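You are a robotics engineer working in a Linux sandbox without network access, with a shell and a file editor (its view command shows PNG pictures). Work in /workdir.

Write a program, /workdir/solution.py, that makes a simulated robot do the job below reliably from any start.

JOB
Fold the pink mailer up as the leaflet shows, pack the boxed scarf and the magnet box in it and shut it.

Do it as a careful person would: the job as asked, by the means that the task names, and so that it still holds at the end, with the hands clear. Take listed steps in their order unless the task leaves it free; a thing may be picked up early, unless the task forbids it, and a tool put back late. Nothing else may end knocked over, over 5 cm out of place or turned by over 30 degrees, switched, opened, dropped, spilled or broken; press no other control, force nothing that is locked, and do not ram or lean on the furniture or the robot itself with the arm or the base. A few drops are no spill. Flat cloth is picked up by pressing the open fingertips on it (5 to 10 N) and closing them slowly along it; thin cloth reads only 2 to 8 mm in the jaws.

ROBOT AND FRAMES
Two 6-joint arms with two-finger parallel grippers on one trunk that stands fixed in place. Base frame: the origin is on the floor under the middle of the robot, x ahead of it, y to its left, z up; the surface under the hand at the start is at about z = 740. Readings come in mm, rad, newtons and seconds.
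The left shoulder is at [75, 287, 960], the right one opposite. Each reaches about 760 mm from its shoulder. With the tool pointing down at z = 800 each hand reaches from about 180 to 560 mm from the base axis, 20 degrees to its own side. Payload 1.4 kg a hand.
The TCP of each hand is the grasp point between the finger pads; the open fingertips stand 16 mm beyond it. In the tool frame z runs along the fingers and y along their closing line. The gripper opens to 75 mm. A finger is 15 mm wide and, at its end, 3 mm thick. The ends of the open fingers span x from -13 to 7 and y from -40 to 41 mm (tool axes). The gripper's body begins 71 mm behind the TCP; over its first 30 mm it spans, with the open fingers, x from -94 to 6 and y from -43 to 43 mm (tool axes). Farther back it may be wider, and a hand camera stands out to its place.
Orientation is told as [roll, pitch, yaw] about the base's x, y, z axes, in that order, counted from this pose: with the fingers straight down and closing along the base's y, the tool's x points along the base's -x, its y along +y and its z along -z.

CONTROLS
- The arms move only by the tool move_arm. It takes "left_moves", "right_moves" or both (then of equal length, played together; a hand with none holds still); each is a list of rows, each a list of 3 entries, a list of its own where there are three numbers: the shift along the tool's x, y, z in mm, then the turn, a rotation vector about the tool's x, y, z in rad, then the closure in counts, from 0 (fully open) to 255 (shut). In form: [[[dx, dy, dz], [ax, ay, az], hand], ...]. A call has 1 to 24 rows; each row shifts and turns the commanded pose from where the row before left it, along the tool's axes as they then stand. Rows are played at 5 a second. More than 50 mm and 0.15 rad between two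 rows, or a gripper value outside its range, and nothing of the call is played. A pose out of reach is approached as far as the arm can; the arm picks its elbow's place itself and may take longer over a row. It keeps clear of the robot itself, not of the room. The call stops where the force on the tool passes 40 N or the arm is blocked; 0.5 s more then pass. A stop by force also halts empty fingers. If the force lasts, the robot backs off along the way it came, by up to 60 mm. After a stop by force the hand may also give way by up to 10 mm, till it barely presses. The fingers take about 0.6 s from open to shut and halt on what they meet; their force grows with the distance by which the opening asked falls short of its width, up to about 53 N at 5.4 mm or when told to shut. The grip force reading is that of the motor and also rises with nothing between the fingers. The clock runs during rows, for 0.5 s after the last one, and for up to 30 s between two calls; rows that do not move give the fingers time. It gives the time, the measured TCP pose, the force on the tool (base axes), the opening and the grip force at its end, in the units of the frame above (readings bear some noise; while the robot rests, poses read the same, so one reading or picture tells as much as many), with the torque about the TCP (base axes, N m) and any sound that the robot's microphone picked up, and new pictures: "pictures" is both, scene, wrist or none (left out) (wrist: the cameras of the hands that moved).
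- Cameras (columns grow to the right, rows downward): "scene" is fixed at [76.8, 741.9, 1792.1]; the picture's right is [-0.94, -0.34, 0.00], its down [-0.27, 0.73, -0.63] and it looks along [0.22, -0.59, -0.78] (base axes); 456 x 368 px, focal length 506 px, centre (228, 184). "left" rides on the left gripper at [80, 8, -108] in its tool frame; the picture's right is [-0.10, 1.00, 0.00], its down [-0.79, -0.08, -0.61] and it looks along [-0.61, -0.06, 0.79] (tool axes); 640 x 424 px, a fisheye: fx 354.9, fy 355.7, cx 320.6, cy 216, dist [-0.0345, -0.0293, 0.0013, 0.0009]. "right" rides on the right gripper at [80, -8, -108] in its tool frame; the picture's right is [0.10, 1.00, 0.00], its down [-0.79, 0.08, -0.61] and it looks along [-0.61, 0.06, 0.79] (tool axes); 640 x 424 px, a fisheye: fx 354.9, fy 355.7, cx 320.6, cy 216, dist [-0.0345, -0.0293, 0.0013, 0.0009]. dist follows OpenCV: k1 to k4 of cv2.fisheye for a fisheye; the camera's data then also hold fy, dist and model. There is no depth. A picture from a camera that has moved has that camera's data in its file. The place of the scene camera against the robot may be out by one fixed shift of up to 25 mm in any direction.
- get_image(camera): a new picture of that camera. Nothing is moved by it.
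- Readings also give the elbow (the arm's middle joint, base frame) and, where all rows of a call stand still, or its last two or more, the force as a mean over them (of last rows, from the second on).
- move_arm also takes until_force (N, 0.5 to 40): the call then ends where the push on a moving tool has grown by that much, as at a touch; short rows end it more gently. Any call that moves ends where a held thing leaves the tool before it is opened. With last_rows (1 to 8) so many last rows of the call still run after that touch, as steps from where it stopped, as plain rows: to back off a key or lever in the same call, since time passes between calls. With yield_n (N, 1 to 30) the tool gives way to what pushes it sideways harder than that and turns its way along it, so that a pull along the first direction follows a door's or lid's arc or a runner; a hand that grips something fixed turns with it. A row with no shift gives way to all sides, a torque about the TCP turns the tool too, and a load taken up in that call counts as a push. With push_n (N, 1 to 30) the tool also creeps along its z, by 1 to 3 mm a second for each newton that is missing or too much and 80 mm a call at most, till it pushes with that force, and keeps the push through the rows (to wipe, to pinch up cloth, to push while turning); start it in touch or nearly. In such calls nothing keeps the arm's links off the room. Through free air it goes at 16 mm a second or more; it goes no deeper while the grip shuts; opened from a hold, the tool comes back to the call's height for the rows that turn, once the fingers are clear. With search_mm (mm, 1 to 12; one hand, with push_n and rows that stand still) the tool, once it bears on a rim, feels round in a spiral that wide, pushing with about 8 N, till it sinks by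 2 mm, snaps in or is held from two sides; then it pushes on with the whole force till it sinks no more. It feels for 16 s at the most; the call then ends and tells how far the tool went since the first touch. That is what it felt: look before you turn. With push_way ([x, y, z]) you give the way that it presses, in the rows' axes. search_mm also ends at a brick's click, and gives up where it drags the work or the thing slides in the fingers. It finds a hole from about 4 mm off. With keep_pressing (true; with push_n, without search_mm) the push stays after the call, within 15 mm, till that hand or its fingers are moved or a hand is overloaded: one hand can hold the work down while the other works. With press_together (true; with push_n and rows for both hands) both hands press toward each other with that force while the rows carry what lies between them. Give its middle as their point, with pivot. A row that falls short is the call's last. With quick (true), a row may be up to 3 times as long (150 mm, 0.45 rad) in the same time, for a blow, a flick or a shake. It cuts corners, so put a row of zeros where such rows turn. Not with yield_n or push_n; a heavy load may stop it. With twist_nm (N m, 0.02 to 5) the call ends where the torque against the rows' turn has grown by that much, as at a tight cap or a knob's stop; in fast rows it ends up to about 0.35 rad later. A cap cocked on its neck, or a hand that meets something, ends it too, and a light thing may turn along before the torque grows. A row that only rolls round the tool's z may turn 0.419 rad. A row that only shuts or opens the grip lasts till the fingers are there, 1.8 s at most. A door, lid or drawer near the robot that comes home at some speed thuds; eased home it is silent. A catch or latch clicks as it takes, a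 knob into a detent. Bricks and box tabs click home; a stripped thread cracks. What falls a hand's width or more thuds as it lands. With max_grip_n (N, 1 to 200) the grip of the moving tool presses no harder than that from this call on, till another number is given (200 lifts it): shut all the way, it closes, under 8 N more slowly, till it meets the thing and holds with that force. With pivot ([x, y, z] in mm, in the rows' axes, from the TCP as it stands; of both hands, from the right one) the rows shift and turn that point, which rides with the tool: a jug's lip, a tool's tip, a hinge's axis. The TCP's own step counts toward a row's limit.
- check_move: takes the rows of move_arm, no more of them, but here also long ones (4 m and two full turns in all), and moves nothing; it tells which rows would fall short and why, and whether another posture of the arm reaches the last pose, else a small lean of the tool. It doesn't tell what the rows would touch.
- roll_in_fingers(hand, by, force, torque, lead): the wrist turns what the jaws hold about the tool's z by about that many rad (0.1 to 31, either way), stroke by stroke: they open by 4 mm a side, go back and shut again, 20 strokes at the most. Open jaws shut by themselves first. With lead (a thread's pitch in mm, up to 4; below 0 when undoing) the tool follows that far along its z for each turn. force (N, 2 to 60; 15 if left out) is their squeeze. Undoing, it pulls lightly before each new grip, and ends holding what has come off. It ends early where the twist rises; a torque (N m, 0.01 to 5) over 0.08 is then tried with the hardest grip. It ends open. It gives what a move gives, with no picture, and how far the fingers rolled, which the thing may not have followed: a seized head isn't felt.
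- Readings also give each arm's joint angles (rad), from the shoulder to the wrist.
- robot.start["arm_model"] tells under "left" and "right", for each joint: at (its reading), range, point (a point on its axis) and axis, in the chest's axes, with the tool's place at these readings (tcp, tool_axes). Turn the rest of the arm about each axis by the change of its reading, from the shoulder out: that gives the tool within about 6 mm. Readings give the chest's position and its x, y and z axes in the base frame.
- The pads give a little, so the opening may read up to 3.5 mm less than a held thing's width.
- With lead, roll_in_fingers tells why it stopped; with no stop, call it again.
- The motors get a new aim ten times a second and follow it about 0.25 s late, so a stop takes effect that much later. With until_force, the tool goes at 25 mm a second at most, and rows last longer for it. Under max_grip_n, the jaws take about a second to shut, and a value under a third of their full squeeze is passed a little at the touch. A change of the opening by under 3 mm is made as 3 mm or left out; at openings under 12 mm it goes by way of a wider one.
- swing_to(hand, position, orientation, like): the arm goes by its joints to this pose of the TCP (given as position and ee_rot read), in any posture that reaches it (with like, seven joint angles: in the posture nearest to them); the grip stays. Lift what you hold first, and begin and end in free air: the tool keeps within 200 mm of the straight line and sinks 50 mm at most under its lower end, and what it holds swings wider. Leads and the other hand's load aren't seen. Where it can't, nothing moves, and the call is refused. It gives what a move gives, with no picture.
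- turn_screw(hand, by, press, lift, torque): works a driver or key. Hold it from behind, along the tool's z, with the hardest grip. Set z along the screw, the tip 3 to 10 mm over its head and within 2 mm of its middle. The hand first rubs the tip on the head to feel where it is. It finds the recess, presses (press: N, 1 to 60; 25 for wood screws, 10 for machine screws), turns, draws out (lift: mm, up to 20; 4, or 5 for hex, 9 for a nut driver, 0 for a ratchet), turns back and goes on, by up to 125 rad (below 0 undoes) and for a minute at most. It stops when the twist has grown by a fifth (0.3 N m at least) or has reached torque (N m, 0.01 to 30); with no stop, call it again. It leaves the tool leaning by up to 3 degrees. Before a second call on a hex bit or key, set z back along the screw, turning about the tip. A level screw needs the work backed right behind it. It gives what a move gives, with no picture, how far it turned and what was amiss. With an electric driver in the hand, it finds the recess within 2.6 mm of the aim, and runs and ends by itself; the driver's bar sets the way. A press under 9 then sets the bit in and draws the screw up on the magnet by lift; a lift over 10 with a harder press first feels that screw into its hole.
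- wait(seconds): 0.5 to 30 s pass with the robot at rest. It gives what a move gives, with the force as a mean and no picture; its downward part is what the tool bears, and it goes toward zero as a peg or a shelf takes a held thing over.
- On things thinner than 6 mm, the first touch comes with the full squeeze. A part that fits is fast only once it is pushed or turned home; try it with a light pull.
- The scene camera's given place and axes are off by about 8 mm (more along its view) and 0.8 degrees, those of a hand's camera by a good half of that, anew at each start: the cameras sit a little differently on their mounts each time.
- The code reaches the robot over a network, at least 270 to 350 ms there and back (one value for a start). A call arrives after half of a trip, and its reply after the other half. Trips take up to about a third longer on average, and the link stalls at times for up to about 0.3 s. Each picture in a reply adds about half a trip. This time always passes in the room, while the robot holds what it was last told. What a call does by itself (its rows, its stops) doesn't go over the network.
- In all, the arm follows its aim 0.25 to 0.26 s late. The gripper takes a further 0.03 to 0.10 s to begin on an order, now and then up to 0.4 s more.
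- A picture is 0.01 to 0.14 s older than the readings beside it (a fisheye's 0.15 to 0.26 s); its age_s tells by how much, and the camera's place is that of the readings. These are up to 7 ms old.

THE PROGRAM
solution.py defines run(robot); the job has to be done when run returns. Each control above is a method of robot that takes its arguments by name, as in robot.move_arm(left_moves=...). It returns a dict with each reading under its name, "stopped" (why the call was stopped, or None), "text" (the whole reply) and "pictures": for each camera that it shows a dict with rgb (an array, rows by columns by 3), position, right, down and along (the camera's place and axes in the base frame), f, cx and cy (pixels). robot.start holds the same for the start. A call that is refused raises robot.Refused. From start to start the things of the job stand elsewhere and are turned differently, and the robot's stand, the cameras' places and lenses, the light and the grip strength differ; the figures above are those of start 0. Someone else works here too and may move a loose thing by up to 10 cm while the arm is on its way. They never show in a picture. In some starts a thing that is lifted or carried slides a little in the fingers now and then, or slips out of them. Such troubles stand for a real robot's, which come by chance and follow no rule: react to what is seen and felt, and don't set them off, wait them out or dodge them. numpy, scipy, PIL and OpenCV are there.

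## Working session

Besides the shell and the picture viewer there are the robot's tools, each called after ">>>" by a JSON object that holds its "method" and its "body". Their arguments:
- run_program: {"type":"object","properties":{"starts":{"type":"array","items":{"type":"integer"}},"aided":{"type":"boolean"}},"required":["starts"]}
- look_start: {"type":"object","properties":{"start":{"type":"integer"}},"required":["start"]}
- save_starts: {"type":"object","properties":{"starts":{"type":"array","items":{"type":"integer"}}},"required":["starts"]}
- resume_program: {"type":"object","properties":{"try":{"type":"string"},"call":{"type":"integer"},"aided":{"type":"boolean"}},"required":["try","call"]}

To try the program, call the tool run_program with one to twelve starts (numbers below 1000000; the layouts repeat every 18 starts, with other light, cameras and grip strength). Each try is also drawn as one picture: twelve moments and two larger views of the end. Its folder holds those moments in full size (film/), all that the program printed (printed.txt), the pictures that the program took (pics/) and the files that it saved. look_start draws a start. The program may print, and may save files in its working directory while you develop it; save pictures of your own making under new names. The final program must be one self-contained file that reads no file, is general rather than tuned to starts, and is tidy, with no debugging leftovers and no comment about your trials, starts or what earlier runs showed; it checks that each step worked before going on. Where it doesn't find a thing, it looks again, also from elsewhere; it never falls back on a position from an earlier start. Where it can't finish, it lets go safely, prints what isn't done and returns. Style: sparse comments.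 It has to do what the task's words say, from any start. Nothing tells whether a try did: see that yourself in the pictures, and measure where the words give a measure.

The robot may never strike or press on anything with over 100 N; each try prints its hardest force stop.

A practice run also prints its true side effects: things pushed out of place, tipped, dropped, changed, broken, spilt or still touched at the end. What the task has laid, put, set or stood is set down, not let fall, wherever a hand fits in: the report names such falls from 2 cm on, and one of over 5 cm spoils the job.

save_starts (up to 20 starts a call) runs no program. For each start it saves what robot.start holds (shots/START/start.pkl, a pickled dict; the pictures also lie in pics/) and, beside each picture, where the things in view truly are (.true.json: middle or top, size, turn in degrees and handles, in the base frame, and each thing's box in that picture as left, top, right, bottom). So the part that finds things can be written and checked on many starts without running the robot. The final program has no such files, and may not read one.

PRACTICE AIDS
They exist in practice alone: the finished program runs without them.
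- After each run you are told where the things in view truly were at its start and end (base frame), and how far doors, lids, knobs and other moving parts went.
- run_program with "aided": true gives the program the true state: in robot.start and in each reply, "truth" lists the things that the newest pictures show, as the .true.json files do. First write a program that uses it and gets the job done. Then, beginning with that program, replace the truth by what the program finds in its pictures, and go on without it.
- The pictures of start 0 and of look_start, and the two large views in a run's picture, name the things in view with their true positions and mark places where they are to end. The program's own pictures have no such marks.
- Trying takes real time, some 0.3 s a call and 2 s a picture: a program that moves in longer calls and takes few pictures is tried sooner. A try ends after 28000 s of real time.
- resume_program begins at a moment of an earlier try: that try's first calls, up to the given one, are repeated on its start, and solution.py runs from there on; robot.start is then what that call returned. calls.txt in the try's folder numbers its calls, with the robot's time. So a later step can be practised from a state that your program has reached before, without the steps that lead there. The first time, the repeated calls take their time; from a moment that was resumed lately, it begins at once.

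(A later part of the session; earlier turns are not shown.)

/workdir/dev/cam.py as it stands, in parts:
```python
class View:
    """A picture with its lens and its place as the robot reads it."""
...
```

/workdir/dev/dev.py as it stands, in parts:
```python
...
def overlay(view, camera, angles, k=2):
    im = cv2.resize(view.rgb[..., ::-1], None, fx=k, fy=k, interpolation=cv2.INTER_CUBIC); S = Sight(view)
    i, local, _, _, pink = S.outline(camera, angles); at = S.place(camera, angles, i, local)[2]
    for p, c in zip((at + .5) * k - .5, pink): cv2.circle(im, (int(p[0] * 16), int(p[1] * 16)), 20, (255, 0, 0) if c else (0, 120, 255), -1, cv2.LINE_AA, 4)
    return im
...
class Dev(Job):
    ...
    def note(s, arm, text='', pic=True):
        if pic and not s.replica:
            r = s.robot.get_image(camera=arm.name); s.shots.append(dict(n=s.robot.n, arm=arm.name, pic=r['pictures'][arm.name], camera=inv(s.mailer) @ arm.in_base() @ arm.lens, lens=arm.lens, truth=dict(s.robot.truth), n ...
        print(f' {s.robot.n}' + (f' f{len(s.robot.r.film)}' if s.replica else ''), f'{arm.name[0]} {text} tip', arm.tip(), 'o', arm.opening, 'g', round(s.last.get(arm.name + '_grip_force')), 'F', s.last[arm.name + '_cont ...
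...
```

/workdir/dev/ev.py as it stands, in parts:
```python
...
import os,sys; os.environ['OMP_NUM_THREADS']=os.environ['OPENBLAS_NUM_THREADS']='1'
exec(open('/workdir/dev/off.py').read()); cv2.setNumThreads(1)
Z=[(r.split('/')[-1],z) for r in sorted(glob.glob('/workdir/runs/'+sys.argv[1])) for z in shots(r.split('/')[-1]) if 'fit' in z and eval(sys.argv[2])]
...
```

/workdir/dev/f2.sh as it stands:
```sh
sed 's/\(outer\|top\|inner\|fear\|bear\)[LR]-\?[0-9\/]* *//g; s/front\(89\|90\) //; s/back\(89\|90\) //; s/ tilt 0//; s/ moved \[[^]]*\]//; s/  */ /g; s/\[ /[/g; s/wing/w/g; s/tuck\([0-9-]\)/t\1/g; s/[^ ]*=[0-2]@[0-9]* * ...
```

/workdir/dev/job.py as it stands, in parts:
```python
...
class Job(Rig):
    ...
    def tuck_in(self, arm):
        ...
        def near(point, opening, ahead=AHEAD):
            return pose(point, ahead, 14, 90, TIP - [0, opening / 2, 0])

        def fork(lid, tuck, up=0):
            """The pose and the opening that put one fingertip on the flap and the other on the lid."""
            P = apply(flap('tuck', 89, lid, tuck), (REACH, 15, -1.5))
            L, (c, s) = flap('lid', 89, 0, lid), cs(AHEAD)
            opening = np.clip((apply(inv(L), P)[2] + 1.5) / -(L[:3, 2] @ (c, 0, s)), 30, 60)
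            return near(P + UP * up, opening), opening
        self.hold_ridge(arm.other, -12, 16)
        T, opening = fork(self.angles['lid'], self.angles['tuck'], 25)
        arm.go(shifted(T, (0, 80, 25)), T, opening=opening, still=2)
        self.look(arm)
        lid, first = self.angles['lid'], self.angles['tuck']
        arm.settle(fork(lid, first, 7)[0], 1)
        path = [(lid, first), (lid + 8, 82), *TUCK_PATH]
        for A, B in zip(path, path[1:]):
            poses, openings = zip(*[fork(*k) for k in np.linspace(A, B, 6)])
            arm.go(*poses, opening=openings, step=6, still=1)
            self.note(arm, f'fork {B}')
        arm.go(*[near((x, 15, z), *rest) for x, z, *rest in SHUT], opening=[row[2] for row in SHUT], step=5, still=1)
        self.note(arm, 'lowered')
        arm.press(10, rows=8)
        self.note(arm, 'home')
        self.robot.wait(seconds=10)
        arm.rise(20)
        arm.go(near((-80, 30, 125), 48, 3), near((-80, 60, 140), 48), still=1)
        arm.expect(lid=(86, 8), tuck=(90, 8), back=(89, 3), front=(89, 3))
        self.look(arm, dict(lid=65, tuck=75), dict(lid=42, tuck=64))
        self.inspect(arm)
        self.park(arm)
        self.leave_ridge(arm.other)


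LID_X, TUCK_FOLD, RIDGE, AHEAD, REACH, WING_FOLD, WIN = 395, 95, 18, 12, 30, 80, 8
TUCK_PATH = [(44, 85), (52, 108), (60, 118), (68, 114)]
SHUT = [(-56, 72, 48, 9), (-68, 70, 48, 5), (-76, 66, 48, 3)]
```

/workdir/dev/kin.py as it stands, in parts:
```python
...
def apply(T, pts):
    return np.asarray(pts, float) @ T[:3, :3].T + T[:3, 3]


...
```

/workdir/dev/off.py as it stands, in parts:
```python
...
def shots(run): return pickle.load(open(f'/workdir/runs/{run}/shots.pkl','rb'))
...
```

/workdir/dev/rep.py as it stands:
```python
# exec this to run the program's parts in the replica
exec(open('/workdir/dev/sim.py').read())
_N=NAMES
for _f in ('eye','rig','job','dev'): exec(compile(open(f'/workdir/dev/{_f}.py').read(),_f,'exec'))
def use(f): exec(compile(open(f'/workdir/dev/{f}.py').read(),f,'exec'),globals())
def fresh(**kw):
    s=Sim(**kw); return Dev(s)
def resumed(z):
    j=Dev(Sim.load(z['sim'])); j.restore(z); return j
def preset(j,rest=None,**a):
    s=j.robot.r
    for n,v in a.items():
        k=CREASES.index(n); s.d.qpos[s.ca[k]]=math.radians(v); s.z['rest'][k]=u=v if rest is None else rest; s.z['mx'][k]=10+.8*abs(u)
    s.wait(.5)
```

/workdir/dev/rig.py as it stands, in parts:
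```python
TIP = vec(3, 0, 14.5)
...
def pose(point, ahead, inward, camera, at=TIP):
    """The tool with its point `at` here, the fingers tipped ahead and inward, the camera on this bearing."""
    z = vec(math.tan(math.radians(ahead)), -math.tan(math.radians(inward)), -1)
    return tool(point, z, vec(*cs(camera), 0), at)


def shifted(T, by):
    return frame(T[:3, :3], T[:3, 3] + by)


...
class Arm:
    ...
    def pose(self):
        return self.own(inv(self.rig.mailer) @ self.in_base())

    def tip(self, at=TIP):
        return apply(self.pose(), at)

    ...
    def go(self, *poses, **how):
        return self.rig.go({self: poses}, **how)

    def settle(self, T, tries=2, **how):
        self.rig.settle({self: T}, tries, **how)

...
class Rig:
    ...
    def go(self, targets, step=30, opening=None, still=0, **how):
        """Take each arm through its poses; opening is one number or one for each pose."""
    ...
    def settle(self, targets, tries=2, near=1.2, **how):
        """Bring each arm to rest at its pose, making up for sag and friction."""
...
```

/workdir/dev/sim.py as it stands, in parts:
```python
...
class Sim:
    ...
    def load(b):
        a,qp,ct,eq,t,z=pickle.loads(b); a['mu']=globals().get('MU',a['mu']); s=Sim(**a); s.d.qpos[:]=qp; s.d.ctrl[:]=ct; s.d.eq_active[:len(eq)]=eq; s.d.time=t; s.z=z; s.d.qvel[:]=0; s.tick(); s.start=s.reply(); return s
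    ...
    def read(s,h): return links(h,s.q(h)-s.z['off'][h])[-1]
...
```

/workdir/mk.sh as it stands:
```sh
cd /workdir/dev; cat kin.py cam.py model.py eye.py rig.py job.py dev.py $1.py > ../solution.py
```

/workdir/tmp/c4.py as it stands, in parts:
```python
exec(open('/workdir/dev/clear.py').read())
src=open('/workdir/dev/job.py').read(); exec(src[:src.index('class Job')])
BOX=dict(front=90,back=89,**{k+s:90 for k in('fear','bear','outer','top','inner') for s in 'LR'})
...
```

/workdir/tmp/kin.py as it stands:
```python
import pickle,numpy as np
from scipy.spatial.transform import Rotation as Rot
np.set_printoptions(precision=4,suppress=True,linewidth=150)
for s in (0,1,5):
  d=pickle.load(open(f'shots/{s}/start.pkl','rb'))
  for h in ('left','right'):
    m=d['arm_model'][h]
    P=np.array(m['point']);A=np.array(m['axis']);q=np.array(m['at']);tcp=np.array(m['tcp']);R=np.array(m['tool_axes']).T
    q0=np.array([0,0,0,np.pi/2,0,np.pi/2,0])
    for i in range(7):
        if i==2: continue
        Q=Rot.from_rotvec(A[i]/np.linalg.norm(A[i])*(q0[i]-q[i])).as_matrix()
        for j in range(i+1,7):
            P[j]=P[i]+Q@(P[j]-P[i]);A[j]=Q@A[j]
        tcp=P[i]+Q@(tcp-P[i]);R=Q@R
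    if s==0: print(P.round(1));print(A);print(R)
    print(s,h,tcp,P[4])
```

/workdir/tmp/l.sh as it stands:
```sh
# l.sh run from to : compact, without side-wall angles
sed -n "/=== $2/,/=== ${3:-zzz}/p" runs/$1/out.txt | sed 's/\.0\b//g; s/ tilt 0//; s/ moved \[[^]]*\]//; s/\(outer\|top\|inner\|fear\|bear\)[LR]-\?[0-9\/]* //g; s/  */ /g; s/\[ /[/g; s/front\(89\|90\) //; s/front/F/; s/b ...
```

View /workdir/tmp/a.png

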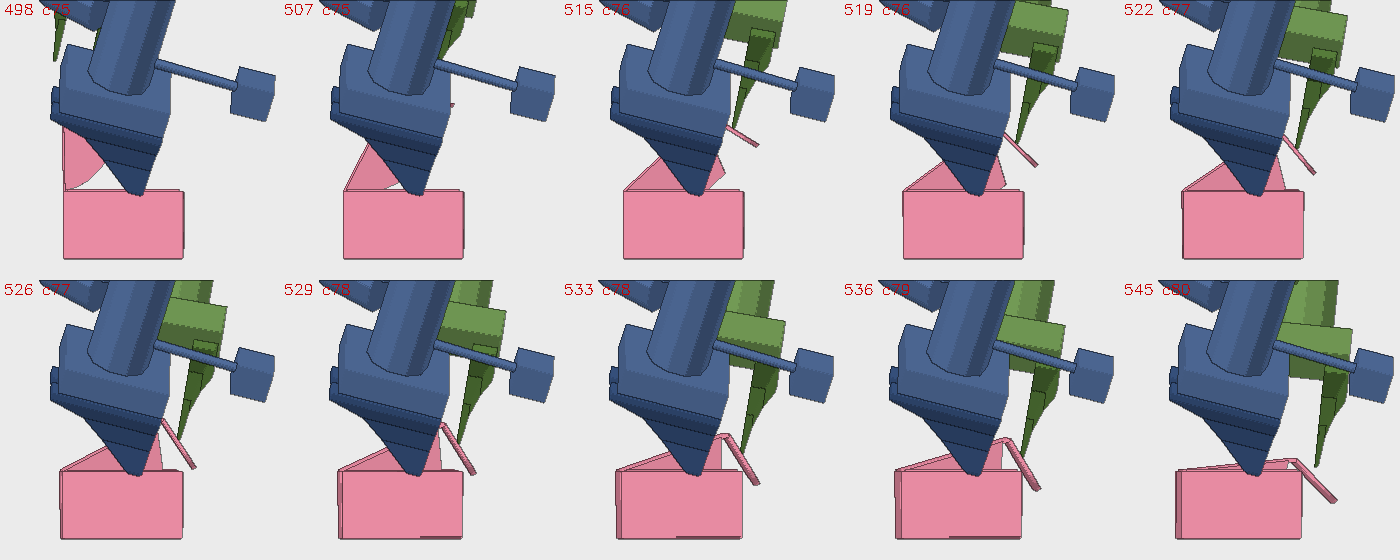

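```bash
cd /workdir && python - <<'E'
s=open('dev/job.py').read()
old=s[s.index("        path = [(lid, first), (lid + 8, 82)"):s.index("        arm.go(*[near((x, 15, z), *rest)")]
new='''        path = [(lid, first), (lid + 8, 82), *TUCK_PATH]
        for A, B in zip(path, path[1:]):
            poses, openings = zip(*[fork(*k) for k in np.linspace(A, B, 6)])
            arm.go(*poses, opening=openings, step=6)
            if B[0] > 30:
                arm.settle(poses[-1], 2, near=2)
            self.note(arm, f'fork {B[0]:.0f} {B[1]:.0f} off {arm.tip() - apply(poses[-1], TIP)}')
'''
s=s.replace(old,new)
s=s.replace("(c, 0, s)), 30, 60)","(c, 0, s)), 30, 72)")
s=s.replace("LID_X, TUCK_FOLD, RIDGE, AHEAD, REACH, WING_FOLD, WIN = 395, 95, 18, 12, 30, 80, 8","LID_X, TUCK_FOLD, RIDGE, AHEAD, REACH, WING_FOLD, WIN = 395, 95, 18, 12, 38, 80, 8")
s=s.replace("TUCK_PATH = [(44, 85), (52, 108), (60, 118), (68, 114)]","TUCK_PATH = [(44, 90), (51, 113), (59, 116), (66, 112)]")
open('dev/job.py','w').write(s)
E
time (SAVE=0 SHOW='===|hits|!|fork|lowered|home' W=400 python dev/var.py x9 s_tuck s_in ac "MU=(.5,.45)" | sh dev/f2.sh)
```

```text
## MU=(.5,.45)
a 417 f61 r fork -0 82 off [2.9 -1.8 4.6] tip [42.8 13.2 183.5] o 40.0 g 0 F [11.3,7.7,8.8] t77 wL102 wR102 M [397. -4.] -0
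a 421 f88 r fork 44 90 off [-1.3 -2.9 0.7] tip [-23.7 12.1 119.7] o 46.3 g 1 F [-1.8,5.5,6.4] lid46 t86 wL101 wR102 M [397. -4.] -0
a 424 f100 r fork 51 113 off [-0.6 -0.5 0.1] tip [-15.1 14.5 98.8] o 47.3 g 2 F [-5.5,1.9,7.4] lid52 t110 wL101 wR102 M [398. -5.] 0
a 428 f115 r fork 59 116 off [3.2 1.1 1.3] tip [-10.2 16.1 87.1] o 52.9 g 5 F [-4.3,-0.6,12.3] lid58 t117 wL101 wR102 M [399. -5.] 0
a 432 f130 r fork 66 112 off [2.2 1.1 0.1] tip [-10.6 16.1 75.4] o 62.4 g 4 F [-1.9,-0.3,10.9] lid67 t111 wL101 wR102 M [399. -5.] 1
a 433 f140 r lowered tip [-43.6 12.8 65.5] o 48.0 g 1 F [2.2,-0.2,4.9] lid88 t91 wL101 wR101 M [399. -5.] 0
a 434 f148 r home tip [-47.9 15.1 58.9] o 48.0 g 0 F [6.8,4.3,11.4] lid93 t86 wL101 wR101 M [399. -5.] 0
a === s_in call 446 t 703 lid93 t86 wL101 wR101
a hits l_f0:=25@104 r_f0:tuck=45@133 GAP rail-fing1_2=32@101 r_f0:lid=48@133 GAP rail-fing-1_2=17@140 l_f0:=15@148 l_f0:=15@169
c 424 f59 r fork -1 82 off [2.4 -1.7 3.7] tip [44.3 13.3 183.1] o 40.3 g 0 F [11.5,8.0,7.8] lid-2 t78 wL103 wR103 M [393. -0.] 3
c 428 f87 r fork 44 90 off [-0.8 -1.7 -0. ] tip [-23.2 13.3 118.9] o 46.3 g 1 F [3.3,9.1,3.8] lid45 t89 wL103 wR103 M [393. -0.] 3
c 431 f99 r fork 51 113 off [-0.1 0.2 0. ] tip [-14.5 15.2 98.8] o 47.2 g 2 F [-5.6,-0.3,6.0] lid51 t114 wL103 wR103 M [393. -0.] 3
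c 435 f114 r fork 59 116 off [1.8 0.7 0.3] tip [-11.6 15.7 86. ] o 52.8 g 5 F [-3.4,0.3,11.7] lid59 t117 wL103 wR103 M [394. -0.] 3
c 437 f123 r fork 66 112 off [1.6 0.5 -0.7] tip [-11.1 15.5 74.6] o 62.3 g 3 F [-2.7,0.6,10.4] lid67 t113 wL103 wR103 M [394. -0.] 3
c 438 f133 r lowered tip [-39.8 14. 65.7] o 48.0 g 0 F [2.1,-0.2,4.5] lid87 t92 wL102 wR103 M [394. -0.] 3
c 439 f141 r home tip [-44. 16.2 58.8] o 47.9 g 0 F [6.5,4.3,11.9] lid93 t86 wL102 wR103 M [394. -0.] 3
c === s_in call 451 t 706 lid93 t86 wL102 wR103
c hits l_f0:=24@114 r_f0:tuck=49@126 GAP w2-fing-1_2=40@65 GAP rail-fing1_2=30@102 r_f0:lid=51@126 GAP rail-fing-1_2=19@133 l_f0:=14@168 l_f0:=7@169
real	0m24.576s
user	0m44.315s
sys	0m0.237s
```

```bash
cd /workdir && python - <<'E'
s=open('dev/job.py').read()
old=s[s.index("        arm.go(*[near((x, 15, z), *rest)"):s.index("        self.note(arm, 'lowered')")]
new='''        arm.go(*[far(x, z) for x, z in SHUT], opening=64, step=6, still=1)
'''
s=s.replace(old,new)
s=s.replace('''        def fork(lid, tuck, up=0):''','''        def far(x, z):
            return pose((x, 15, z), AHEAD, 14, 90, TIP + [0, 32, 0])

        def fork(lid, tuck, up=0):''')
s=s.replace("arm.go(near((-80, 30, 125), 48, 3), near((-80, 60, 140), 48), still=1)","arm.go(shifted(far(-40, 125), (0, 15, 0)), shifted(far(-40, 140), (0, 45, 0)), still=1)")
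s=s.replace("SHUT = [(-56, 72, 48, 9), (-68, 70, 48, 5), (-76, 66, 48, 3)]","SHUT = [(2, 83), (-18, 80), (-32, 70)]")
open('dev/job.py','w').write(s)
E
time (SAVE=0 SHOW='===|hits|!|fork 66|lowered|home' W=400 python dev/var.py x9 s_tuck s_in ac "MU=(.5,.45)" | sh dev/f2.sh); for s in 1 9 13 3 0; do grep -h "=== s_pack\|=== s_seat" runs/039_start$s/out.txt | cut -c1-60; done
```

```text
## MU=(.5,.45)
a 432 f130 r fork 66 112 off [2.2 1.1 0.1] tip [-10.6 16.1 75.4] o 62.4 g 4 F [-1.9,-0.3,10.9] lid67 t111 wL101 wR102 M [399. -5.] 1
a 433 f141 r lowered tip [-60.6 16. 58.5] o 64.2 g 0 F [7.1,5.9,1.4] lid89 t89 wL101 wR102 M [399. -5.] 0
a 434 f149 r home tip [-60.1 15.6 52.9] o 64.1 g 0 F [4.1,4.3,11.0] lid93 t85 wL101 wR102 M [399. -5.] 0
a === s_in call 446 t 703 lid93 t85 wL101 wR102
a hits l_f0:=25@104 r_f0:tuck=7@112 GAP rail-fing1_2=32@101 r_f0:lid=13@149 GAP rail-fing-1_2=18@140 l_f0:=14@149 l_f0:=14@158
c 437 f123 r fork 66 112 off [1.6 0.5 -0.7] tip [-11.1 15.5 74.6] o 62.3 g 3 F [-2.7,0.6,10.4] lid67 t113 wL103 wR103 M [394. -0.] 3
c 438 f134 r lowered tip [-57.3 16.2 59.2] o 64.2 g 0 F [7.0,5.9,0.9] lid89 t90 wL103 wR103 M [394. -0.] 3
c 439 f142 r home tip [-56.5 15.8 52.6] o 64.1 g 0 F [3.6,4.3,11.2] lid94 t85 wL103 wR103 M [394. -0.] 3
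c === s_in call 451 t 707 lid94 t85 wL102 wR103
c hits l_f0:=25@123 r_f0:tuck=8@109 GAP w2-fing-1_2=40@65 GAP rail-fing1_2=30@102 r_f0:lid=15@119 GAP rail-fing-1_2=18@133 l_f0:=15@169 l_f0:=8@170
=== s_seat call 343 t 704 fearR90 front90 outerR90 topR93 in
=== s_pack call 403 t 804 fearR90 front89 outerR90 topR93 in
=== s_seat call 334 t 685 fearL90 fearR90 outerL90 topL83 fr
=== s_pack call 392 t 780 fearL90 fearR90 outerL90 topL83 fr
=== s_seat call 351 t 714 innerL90 fearL90 innerR93 outerL90
=== s_pack call 409 t 810 innerL90 fearL90 innerR93 outerL90
=== s_seat call 374 t 760 fearR90 front89 outerR90 topR81 in
=== s_pack call 435 t 862 fearR90 front89 outerR90 topR81 in
=== s_seat call 330 t 679 fearR90 fearL90 outerR90 topR86 to
=== s_pack call 449 t 904 fearR90 fearL90 outerR90 topR86 to
real	0m23.936s
user	0m45.853s
sys	0m0.108s
```

```bash
cd /workdir && sh mk.sh x9 && python -c "import ast;ast.parse(open('solution.py').read())" && ls runs | tail -5
```

```text
039_start2
039_start3
039_start7
039_start9
040_start0
```

>>> {"method": "resume_program", "body": {"try": "039_start1", "call": 403, "aided": true}}

```text
start 1: the program ran to its end; ended at 1089 s after 148 calls; force stops 1, the hardest at 40 N; side effects: none; picture: runs/041_start1/film.png
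truly, at the start (base frame, mm): pink mailer middle [431.0, 20.0, 741.0], turned -90.0 degrees; boxed scarf middle [508.0, 365.0, 749.0], turned -76.0 degrees; pink mailer inside top [435.0, 20.0, 743.0], turned -90.0 degrees; magnet box middle [501.0, -305.0, 748.0], turned -91.0 degrees; pink mailer right front ear middle [348.0, -89.0, 741.0], turned to -0.0 degrees (shut 90.0, open 0.0); pink mailer front wall middle [347.0, 20.0, 741.0], turned to 0.0 degrees (shut 90.0, open 0.0); pink mailer right outer wall middle [431.0, -99.0, 741.0], turned to -0.0 degrees (shut 90.0, open 0.0); pink mailer right wall top middle [431.0, -133.0, 741.0], turned to 0.0 degrees (shut 90.0, open 0.0); pink mailer right inner wall middle [431.0, -166.0, 741.0], turned to 0.0 degrees (shut 90.0, open 0.0); pink mailer left front ear middle [348.0, 129.0, 741.0], turned to -0.0 degrees (shut 90.0, open 0.0); pink mailer right back ear middle [514.0, -88.0, 741.0], turned to 0.0 degrees (shut 90.0, open 0.0); pink mailer back wall middle [516.0, 20.0, 741.0], turned to -0.0 degrees (shut 90.0, open 0.0); pink mailer left outer wall middle [431.0, 139.0, 741.0], turned to -0.0 degrees (shut 90.0, open 0.0); pink mailer left wall top middle [431.0, 173.0, 741.0], turned to 0.0 degrees (shut 90.0, open 0.0); pink mailer left inner wall middle [431.0, 206.0, 741.0], turned to 0.0 degrees (shut 90.0, open 0.0); pink mailer left back ear middle [514.0, 129.0, 741.0], turned to 0.0 degrees (shut 90.0, open 0.0)
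truly, at the end (base frame, mm): pink mailer middle [351.0, -108.0, 741.0], turned -86.0 degrees; boxed scarf middle [353.0, -107.0, 752.0], turned -86.0 degrees; pink mailer inside top [355.0, -107.0, 743.0], turned -86.0 degrees; magnet box middle [354.0, -108.0, 769.0], turned -87.0 degrees; pink mailer right lid wing middle [356.0, -181.0, 822.0], turned to 100.1 degrees (shut 90.0, open 0.0); pink mailer right wall top middle [358.0, -193.0, 802.0], turned to 93.5 degrees (shut 90.0, open 0.0); pink mailer tuck flap middle [301.0, -111.0, 870.0], turned to 49.7 degrees (shut 90.0, open 0.0); pink mailer lid middle [366.0, -107.0, 838.0], turned to 46.8 degrees (shut 90.0, open 0.0); pink mailer right outer wall middle [358.0, -196.0, 772.0], turned to 89.6 degrees (shut 90.0, open 0.0); pink mailer right inner wall middle [357.0, -189.0, 772.0], turned to 85.8 degrees (shut 90.0, open 0.0); pink mailer front wall middle [298.0, -112.0, 772.0], turned to 90.6 degrees (shut 90.0, open 0.0); pink mailer back wall middle [405.0, -104.0, 772.0], turned to 90.7 degrees (shut 90.0, open 0.0); pink mailer left lid wing middle [346.0, -35.0, 822.0], turned to 101.4 degrees (shut 90.0, open 0.0); pink mailer left wall top middle [345.0, -23.0, 803.0], turned to 86.0 degrees (shut 90.0, open 0.0); pink mailer left outer wall middle [345.0, -19.0, 772.0], turned to 89.6 degrees (shut 90.0, open 0.0)
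truly, parts that move: pink mailer right front ear turns from 90 (shut) to 0 (open) degrees: -0 at the start, -33.4 to 158.6 on the way, 89.5 at the end; pink mailer front wall turns from 90 (shut) to 0 (open) degrees: 0 at the start, 0 to 150.2 on the way, 90.6 at the end; pink mailer right outer wall turns from 90 (shut) to 0 (open) degrees: -0 at the start, -0.1 to 90.5 on the way, 89.6 at the end; pink mailer right wall top turns from 90 (shut) to 0 (open) degrees: 0 at the start, -0.1 to 98.2 on the way, 93.5 at the end; pink mailer right inner wall turns from 90 (shut) to 0 (open) degrees: 0 at the start, -0.8 to 110.1 on the way, 85.8 at the end; pink mailer left front ear turns from 90 (shut) to 0 (open) degrees: -0 at the start, -41.8 to 162.6 on the way, 89.8 at the end; pink mailer right back ear turns from 90 (shut) to 0 (open) degrees: 0 at the start, -27.9 to 149.3 on the way, 89.5 at the end; pink mailer back wall turns from 90 (shut) to 0 (open) degrees: -0 at the start, -0 to 148.9 on the way, 90.7 at the end
```

```bash
cd /workdir; sed 's/\.0\b//g; s/ tilt 0//; s/ moved \[[^]]*\]//; s/\(outer\|top\|inner\|fear\|bear\)[LR]-\?[0-9\/]* //g; s/  */ /g; s/\[ /[/g; s/front\(89\|90\) //; s/front/F/; s/back/B/; s/wing/w/g; s/tuck\([0-9-]\)/t\1/g; s/, /,/g; s/ est \[/ e[/; s/; the commanded.*//; s/(the readings.*//' runs/041_start1/out.txt | cut -c1-200; cat > tmp/o.sh <<'E'
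# o.sh run [grep]: whole log, compact
sed 's/\.0\b//g; s/ tilt 0//; s/ moved \[[^]]*\]//; s/\(outer\|top\|inner\|fear\|bear\)[LR]-\?[0-9\/]* //g; s/  */ /g; s/\[ /[/g; s/front\(89\|90\) //; s/front/F/; s/back/B/; s/wing/w/g; s/tuck\([0-9-]\)/t\1/g; s/, /,/g; s/ est \[/ e[/; s/; the commanded.*//; s/(the readings.*//' runs/$1/out.txt | grep -E "${2:-.}" | cut -c1-${W:-200}
E
```

```text
resumed /workdir/runs/039_start1/states.pkl s_pack
 407 l look 180/196 WRONG tip [-38.8 85.1 86.4] B89 lid-18 M [435,26] -7 e[438. 23.] -8
 412 l wall held tip [-33.6 84.1 45.5] o 8.6 g 55 F [-1.9,1.6,2.8] B89 lid-18 M [435,26] -6
=== s_centre call 417 t 824 B89 lid-18
 419 r look 182/225 WRONG tip [4. 187.2 125.3] B89 lid-18 M [394,1] 2 e[392. -1.] 1
 421 r look 86/128 tip [76.5 142.7 153.4] B89 lid-18 M [394,1] 2 e[394. -3.] 1
 424 r clamped tip [59.7 107. 124.9] o 2.3 g 29 F [2.3,-0.9,-0.3] B89 lid-6 M [394,1] 2
 426 r w tip [27.3 78.4 128.6] o 2.3 g 29 F [-4.4,-3.7,-1.9] B89 wR78 lid-6 M [394,5] 2
 430 r look 122/181 tip [19.3 127. 170.7] B90 wR40 lid-14 M [394,1] 2 e[394. -5.] 1
 432 r look 84/114 tip [68.6 145.6 129. ] B90 wR40 lid-14 M [394,2] 2 e[392. -2.] 2
 436 r creased 100 tip [58.3 64. 130.7] o 44.3 g 0 F [5.9,-1.5,-0.8] B90 wR108 lid-18 M [393,5] 2
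 438 r creased 170 tip [69.3 45.8 129.3] o 6.4 g 6 F [-3.2,-2.6,0.5] B90 wR172 lid-12 M [395,9] 3
 442 r look 126/164 tip [59.8 135.3 130.8] B90 wR100 lid-17 M [395,8] 3 e[395. 3.] 2
 444 r look 192/240 tip [6.2 186.5 120.4] B90 wR100 lid-17 M [395,8] 3 e[393. 2.] 2
=== s_w1 call 445 t 884 B90 wR100 lid-17
 448 r look 190/224 WRONG tip [-36.8 84.1 83.9] B90 wR100 lid-17 M [395,7] 3 e[396. 6.] 2
 453 r wall held tip [-32. 84.1 48.9] o 8.8 g 55 F [-0.7,-1.1,5.4] B90 wR100 lid-17 M [395,8] 3
 458 l look 179/220 WRONG tip [-4.5 194.2 119.2] B90 wR100 lid-17 M [395,8] 3 e[396. 4.] 2
 460 l look 112/164 WRONG tip [68.7 147.3 153. ] B90 wR100 lid-17 M [395,8] 3 e[396. 5.] 1
 463 l clamped tip [57.7 109.3 119.6] o 2.3 g 29 F [2,0,-0.1] B90 wL2 wR100 lid-17 M [395,8] 3
 465 l w tip [26.3 84.8 124.8] o 2.4 g 28 F [-3.3,4.2,-2.2] B90 wL78 wR100 lid-7 M [394,11] 3 tilt 1
 469 l look 92/116 WRONG tip [13.8 125.9 165.6] B91 wL40 wR100 lid-14 M [395,11] 3 e[396. 9.] 1
 471 l look 100/122 WRONG tip [60.2 143.9 122.4] B91 wL40 wR100 lid-14 M [395,11] 3 e[396. 8.] 1
 475 l creased 100 tip [58. 65.1 133.2] o 44.2 g 0 F [-0.6,2.2,-0.2] B91 wL109 wR100 lid-18 M [396,10] 2 tilt 1
 477 l creased 170 tip [69.8 45.2 131.9] o 12.2 g 1 F [-7.1,2.3,1.5] B91 wL172 wR100 lid-13 M [398,9] 1
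 481 l look 116/158 WRONG wL97/102 tip [55.3 131.2 134.2] B90 wL102 wR100 lid-17 M [397,9] 2 e[399. 7.] 0
 483 l look 182/220 WRONG tip [6.7 188.1 120.7] B90 wL102 wR100 lid-17 M [397,9] 2 e[397. 5.] 1
=== s_w2 call 484 t 961 B90 wL102 wR100 lid-17
 486 l look 50/54 WRONG tip [99.8 89.2 225. ] B90 wL102 wR100 lid-17 M [397,9] 2 e[398. 3.] 1
 488 l tuck held tip [90.6 42.7 191.1] o 2.2 g 55 F [-9.8,2.6,0.1] B90 wL102 wR100 lid-15 t-2 M [397,9] 2
 490 l tuck tip [54.8 40.4 165.9] o 2.2 g 55 F [0.9,3.6,5.7] B90 wL102 wR100 lid-16 t95 M [398,6] 2
 494 l look 79/92 WRONG tip [13.2 80. 220.1] B90 wL102 wR100 lid-12 t50 M [397,9] 3 e[398. 3.] 1
=== s_tuck call 499 t 992 B90 wL102 wR100 lid-12 t50
 502 r look 232/283 WRONG tip [-17.4 90.9 81.7] B90 wL102 wR100 lid-12 t50 M [397,9] 3 e[399. 7.] 2
 509 r ridge tip [-14. 88.2 59. ] o 9.8 g 2 F [-1.5,-5.5,20.8] B90 wL102 wR100 lid-12 t50 M [397,9] 3
 511 l look 118/140 WRONG tip [67.9 10. 223.9] B90 wL102 wR100 lid-12 t50 M [397,9] 3 e[406. 4.] 1
 515 l fork -3 82 off [3.2 -0.1 -2.3] tip [49. 14.9 178.2] o 39 g 0 F [6.8,-3.6,4.8] B90 wL102 wR100 lid-2 t79 M [397,10] 3
 520 l fork 44 90 off [-3.3 1.4 -1.5] tip [-25.7 16.4 117.5] o 46.3 g 1 F [0.5,-2.4,1.7] B90 wL102 wR100 lid49 t82 M [397,10] 3
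 525 l fork 51 113 off [-2.3 3.4 -2.6] tip [-16.8 18.4 96.2] o 46.4 g 2 F [-1.2,-1.1,1.1] B90 wL102 wR100 lid57 t98 M [405,11] -1
 530 l fork 59 116 off [-2.4 2.6 -0.9] tip [-15.8 17.6 84.9] o 52.9 g 2 F [-10.1,7.1,2] B90 wL102 wR100 lid63 t96 M [407,12] -2
 535 l fork 66 112 off [-2.1 1.8 -1. ] tip [-14.9 16.8 74.4] o 62.4 g 3 F [-2.3,-1.5,6.3] B90 wL102 wR100 lid69 t92 M [407,12] -2
 537 l lowered tip [-44.1 6.1 67.8] o 65.4 g 1 F [5.4,-3.6,0.1] F91 B90 wL102 wR100 lid77 t56 M [407,12] -2
 539 l home tip [-45.5 7.7 53.2] o 65.3 g 1 F [-2.6,1.8,12.5] F91 B90 wL102 wR100 lid86 t44 M [407,12] -2
 543 l look 95/114 WRONG tip [-84.5 49.8 136.5] F91 B91 wL102 wR100 lid54 t50 M [407,12] -2 e[409. 13.] -3
 545 l look 112/132 WRONG tip [-2.4 198.7 116. ] F91 B91 wL102 wR100 lid53 t50 M [407,12] -2 e[408. 10.] -3
 ! 550 stopped in row 6 (right hand): the held thing left the tool
=== s_in call 551 t 1089 F91 B91 wL101 wR100 lid47 t50
```

View /workdir/runs/041_start1/film.png

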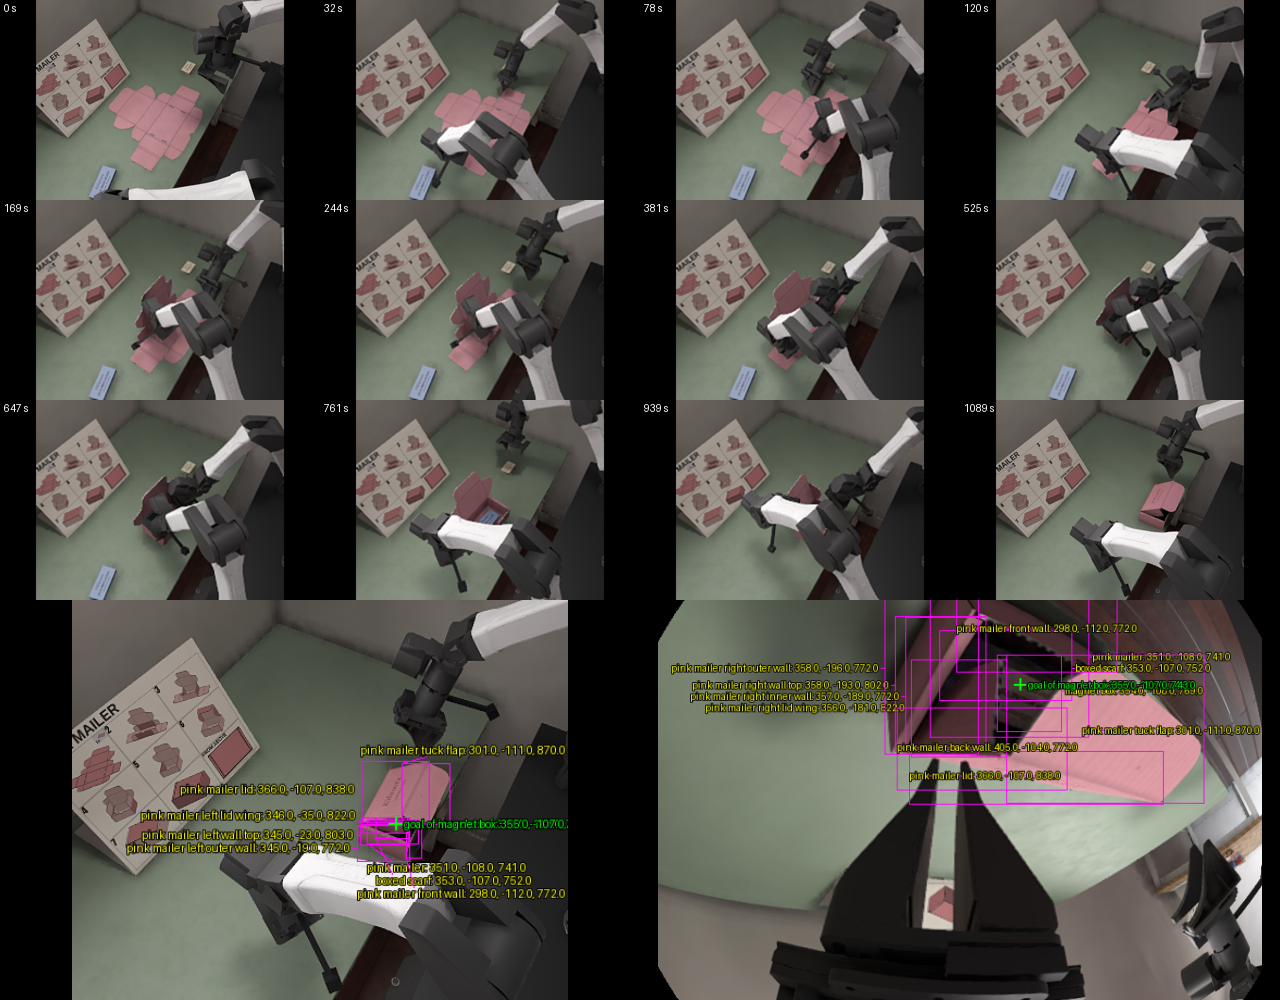

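```bash
cd /workdir && cat dev/off.py dev/ev.py dev/sheet.py; tail -14 runs/041_start1/calls.txt | cut -c1-220; cat > dev/pics.py <<'E'
# python dev/pics.py run "[n,...]" [overlay]: sheet of saved shots
import sys
exec(open('/workdir/dev/off.py').read())
Z=pickle.load(open(f'/workdir/runs/{sys.argv[1]}/shots.pkl','rb')); want=eval(sys.argv[2]); ims=[]
for z in Z:
    if z['n'] in want:
        im=np.ascontiguousarray(z['pic']['rgb'][...,::-1])
        if len(sys.argv)>3 and 'fit' in z: im=cv2.resize(overlay(View(z['pic']),z['fit']['camera'],z['fit']['angles']),(640,424),interpolation=cv2.INTER_AREA)
        cv2.putText(im,f"{z['n']} {z['arm']} {z.get('note','')[:20]}",(5,20),0,.7,(0,255,255),2); ims.append(cv2.resize(im,(480,318),interpolation=cv2.INTER_AREA))
while len(ims)%3: ims.append(ims[0]*0)
cv2.imwrite('/workdir/tmp/a.png',np.vstack([np.hstack(ims[i:i+3]) for i in range(0,len(ims),3)]))
E
python dev/pics.py 041_start1 "[502,509,511,520,525,535,539,543,545]"
```

```text
# offline: load the program's parts without the replica
for _f in ('kin','cam','model','eye','rig','job','dev'): exec(compile(open(f'/workdir/dev/{_f}.py').read(),_f,'exec'))
def shots(run): return pickle.load(open(f'/workdir/runs/{run}/shots.pkl','rb'))
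def grid(ims,cols,out='/workdir/tmp/a.png'):
    ims=list(ims)
    while len(ims)%cols and len(ims)>cols: ims.append(ims[0]*0)
    cv2.imwrite(out,np.vstack([np.hstack(ims[i:i+cols]) for i in range(0,len(ims),cols)]))
def label(im,t): im=np.ascontiguousarray(im); cv2.putText(im,str(t),(4,16),0,.55,(0,255,255),2); return im
# python dev/ev.py 'glob' 'filter': re-read stored looks
import os,sys; os.environ['OMP_NUM_THREADS']=os.environ['OPENBLAS_NUM_THREADS']='1'
exec(open('/workdir/dev/off.py').read()); cv2.setNumThreads(1)
Z=[(r.split('/')[-1],z) for r in sorted(glob.glob('/workdir/runs/'+sys.argv[1])) for z in shots(r.split('/')[-1]) if 'fit' in z and eval(sys.argv[2])]
def one(i):
    r,z=Z[i]; view=View(z['pic']); sp=vec(*z['spread'].values()); sp=np.minimum(np.hypot(sp,WANDER),np.maximum(sp,4*WANDER))
    f=perceive(view,gripper_mask(view,z['lens'],z['opening']),z['camera'],vec(*z['prior'].values()),max(z['drift'],5),sp)
    own='L' if z['arm']=='left' else 'R'
    def bad(f): return ' '.join(f"{k}{a:.0f}/{z['truth'][k]:.0f}" for k,a in zip(CREASES,f['angles']) if k in z['truth'] and abs(a-z['truth'][k])>5 and (k[-1]==own or k[-1] not in 'LR'))
    return r,z['n'],z['by'][-1],bad(z['fit']),bad(f),f"{z['fit']['hits'].sum():.0f}/{z['fit']['shown'].sum():.0f} {f['hits'].sum():.0f}/{f['shown'].sum():.0f}"
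import multiprocessing as mp
with mp.get_context('fork').Pool(2) as P: R=P.map(one,range(len(Z)))
for r in R:
    if r[3] or r[4]: print(r[0],r[1],r[2],'| old',r[3],'| new',r[4],'|',r[5])
print(len(R),'old bad',sum(bool(r[3]) for r in R),'new bad',sum(bool(r[4]) for r in R))
import sys,cv2,numpy as np,glob,os
def sheet(files,out,cols=3,w=533):
    ims=[]
    for f in files:
        im=cv2.imread(f) if isinstance(f,str) else f
        im=cv2.resize(im,(w,int(w*424/640)) if im.shape[1]==640 else (int(w*424/640*im.shape[1]/im.shape[0]),int(w*424/640)),interpolation=cv2.INTER_AREA)
        im=np.pad(im,((0,0),(0,max(0,w-im.shape[1])),(0,0)))[:,:w]
        if isinstance(f,str): cv2.putText(im,os.path.basename(f)[:-4],(4,14),0,.5,(0,255,255),1)
        ims.append(im)
    while len(ims)%cols: ims.append(ims[0]*0)
    cv2.imwrite(out,np.vstack([np.hstack(ims[i:i+cols]) for i in range(0,len(ims),cols)]))
if __name__=='__main__':
    sheet(sys.argv[3:],'tmp/a.png',int(sys.argv[1]),int(sys.argv[2]))
538 1056.2 s move_arm
539 1056.5 s get_image
540 1067.5 s wait
541 1068.9 s move_arm
542 1071.0 s move_arm
543 1071.3 s get_image
544 1077.8 s move_arm
545 1078.2 s get_image
546 1080.6 s move_arm
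547 1082.5 s move_arm
548 1084.0 s move_arm
549 1085.2 s move_arm
550 1087.8 s move_arm
551 1089.2 s wait
```

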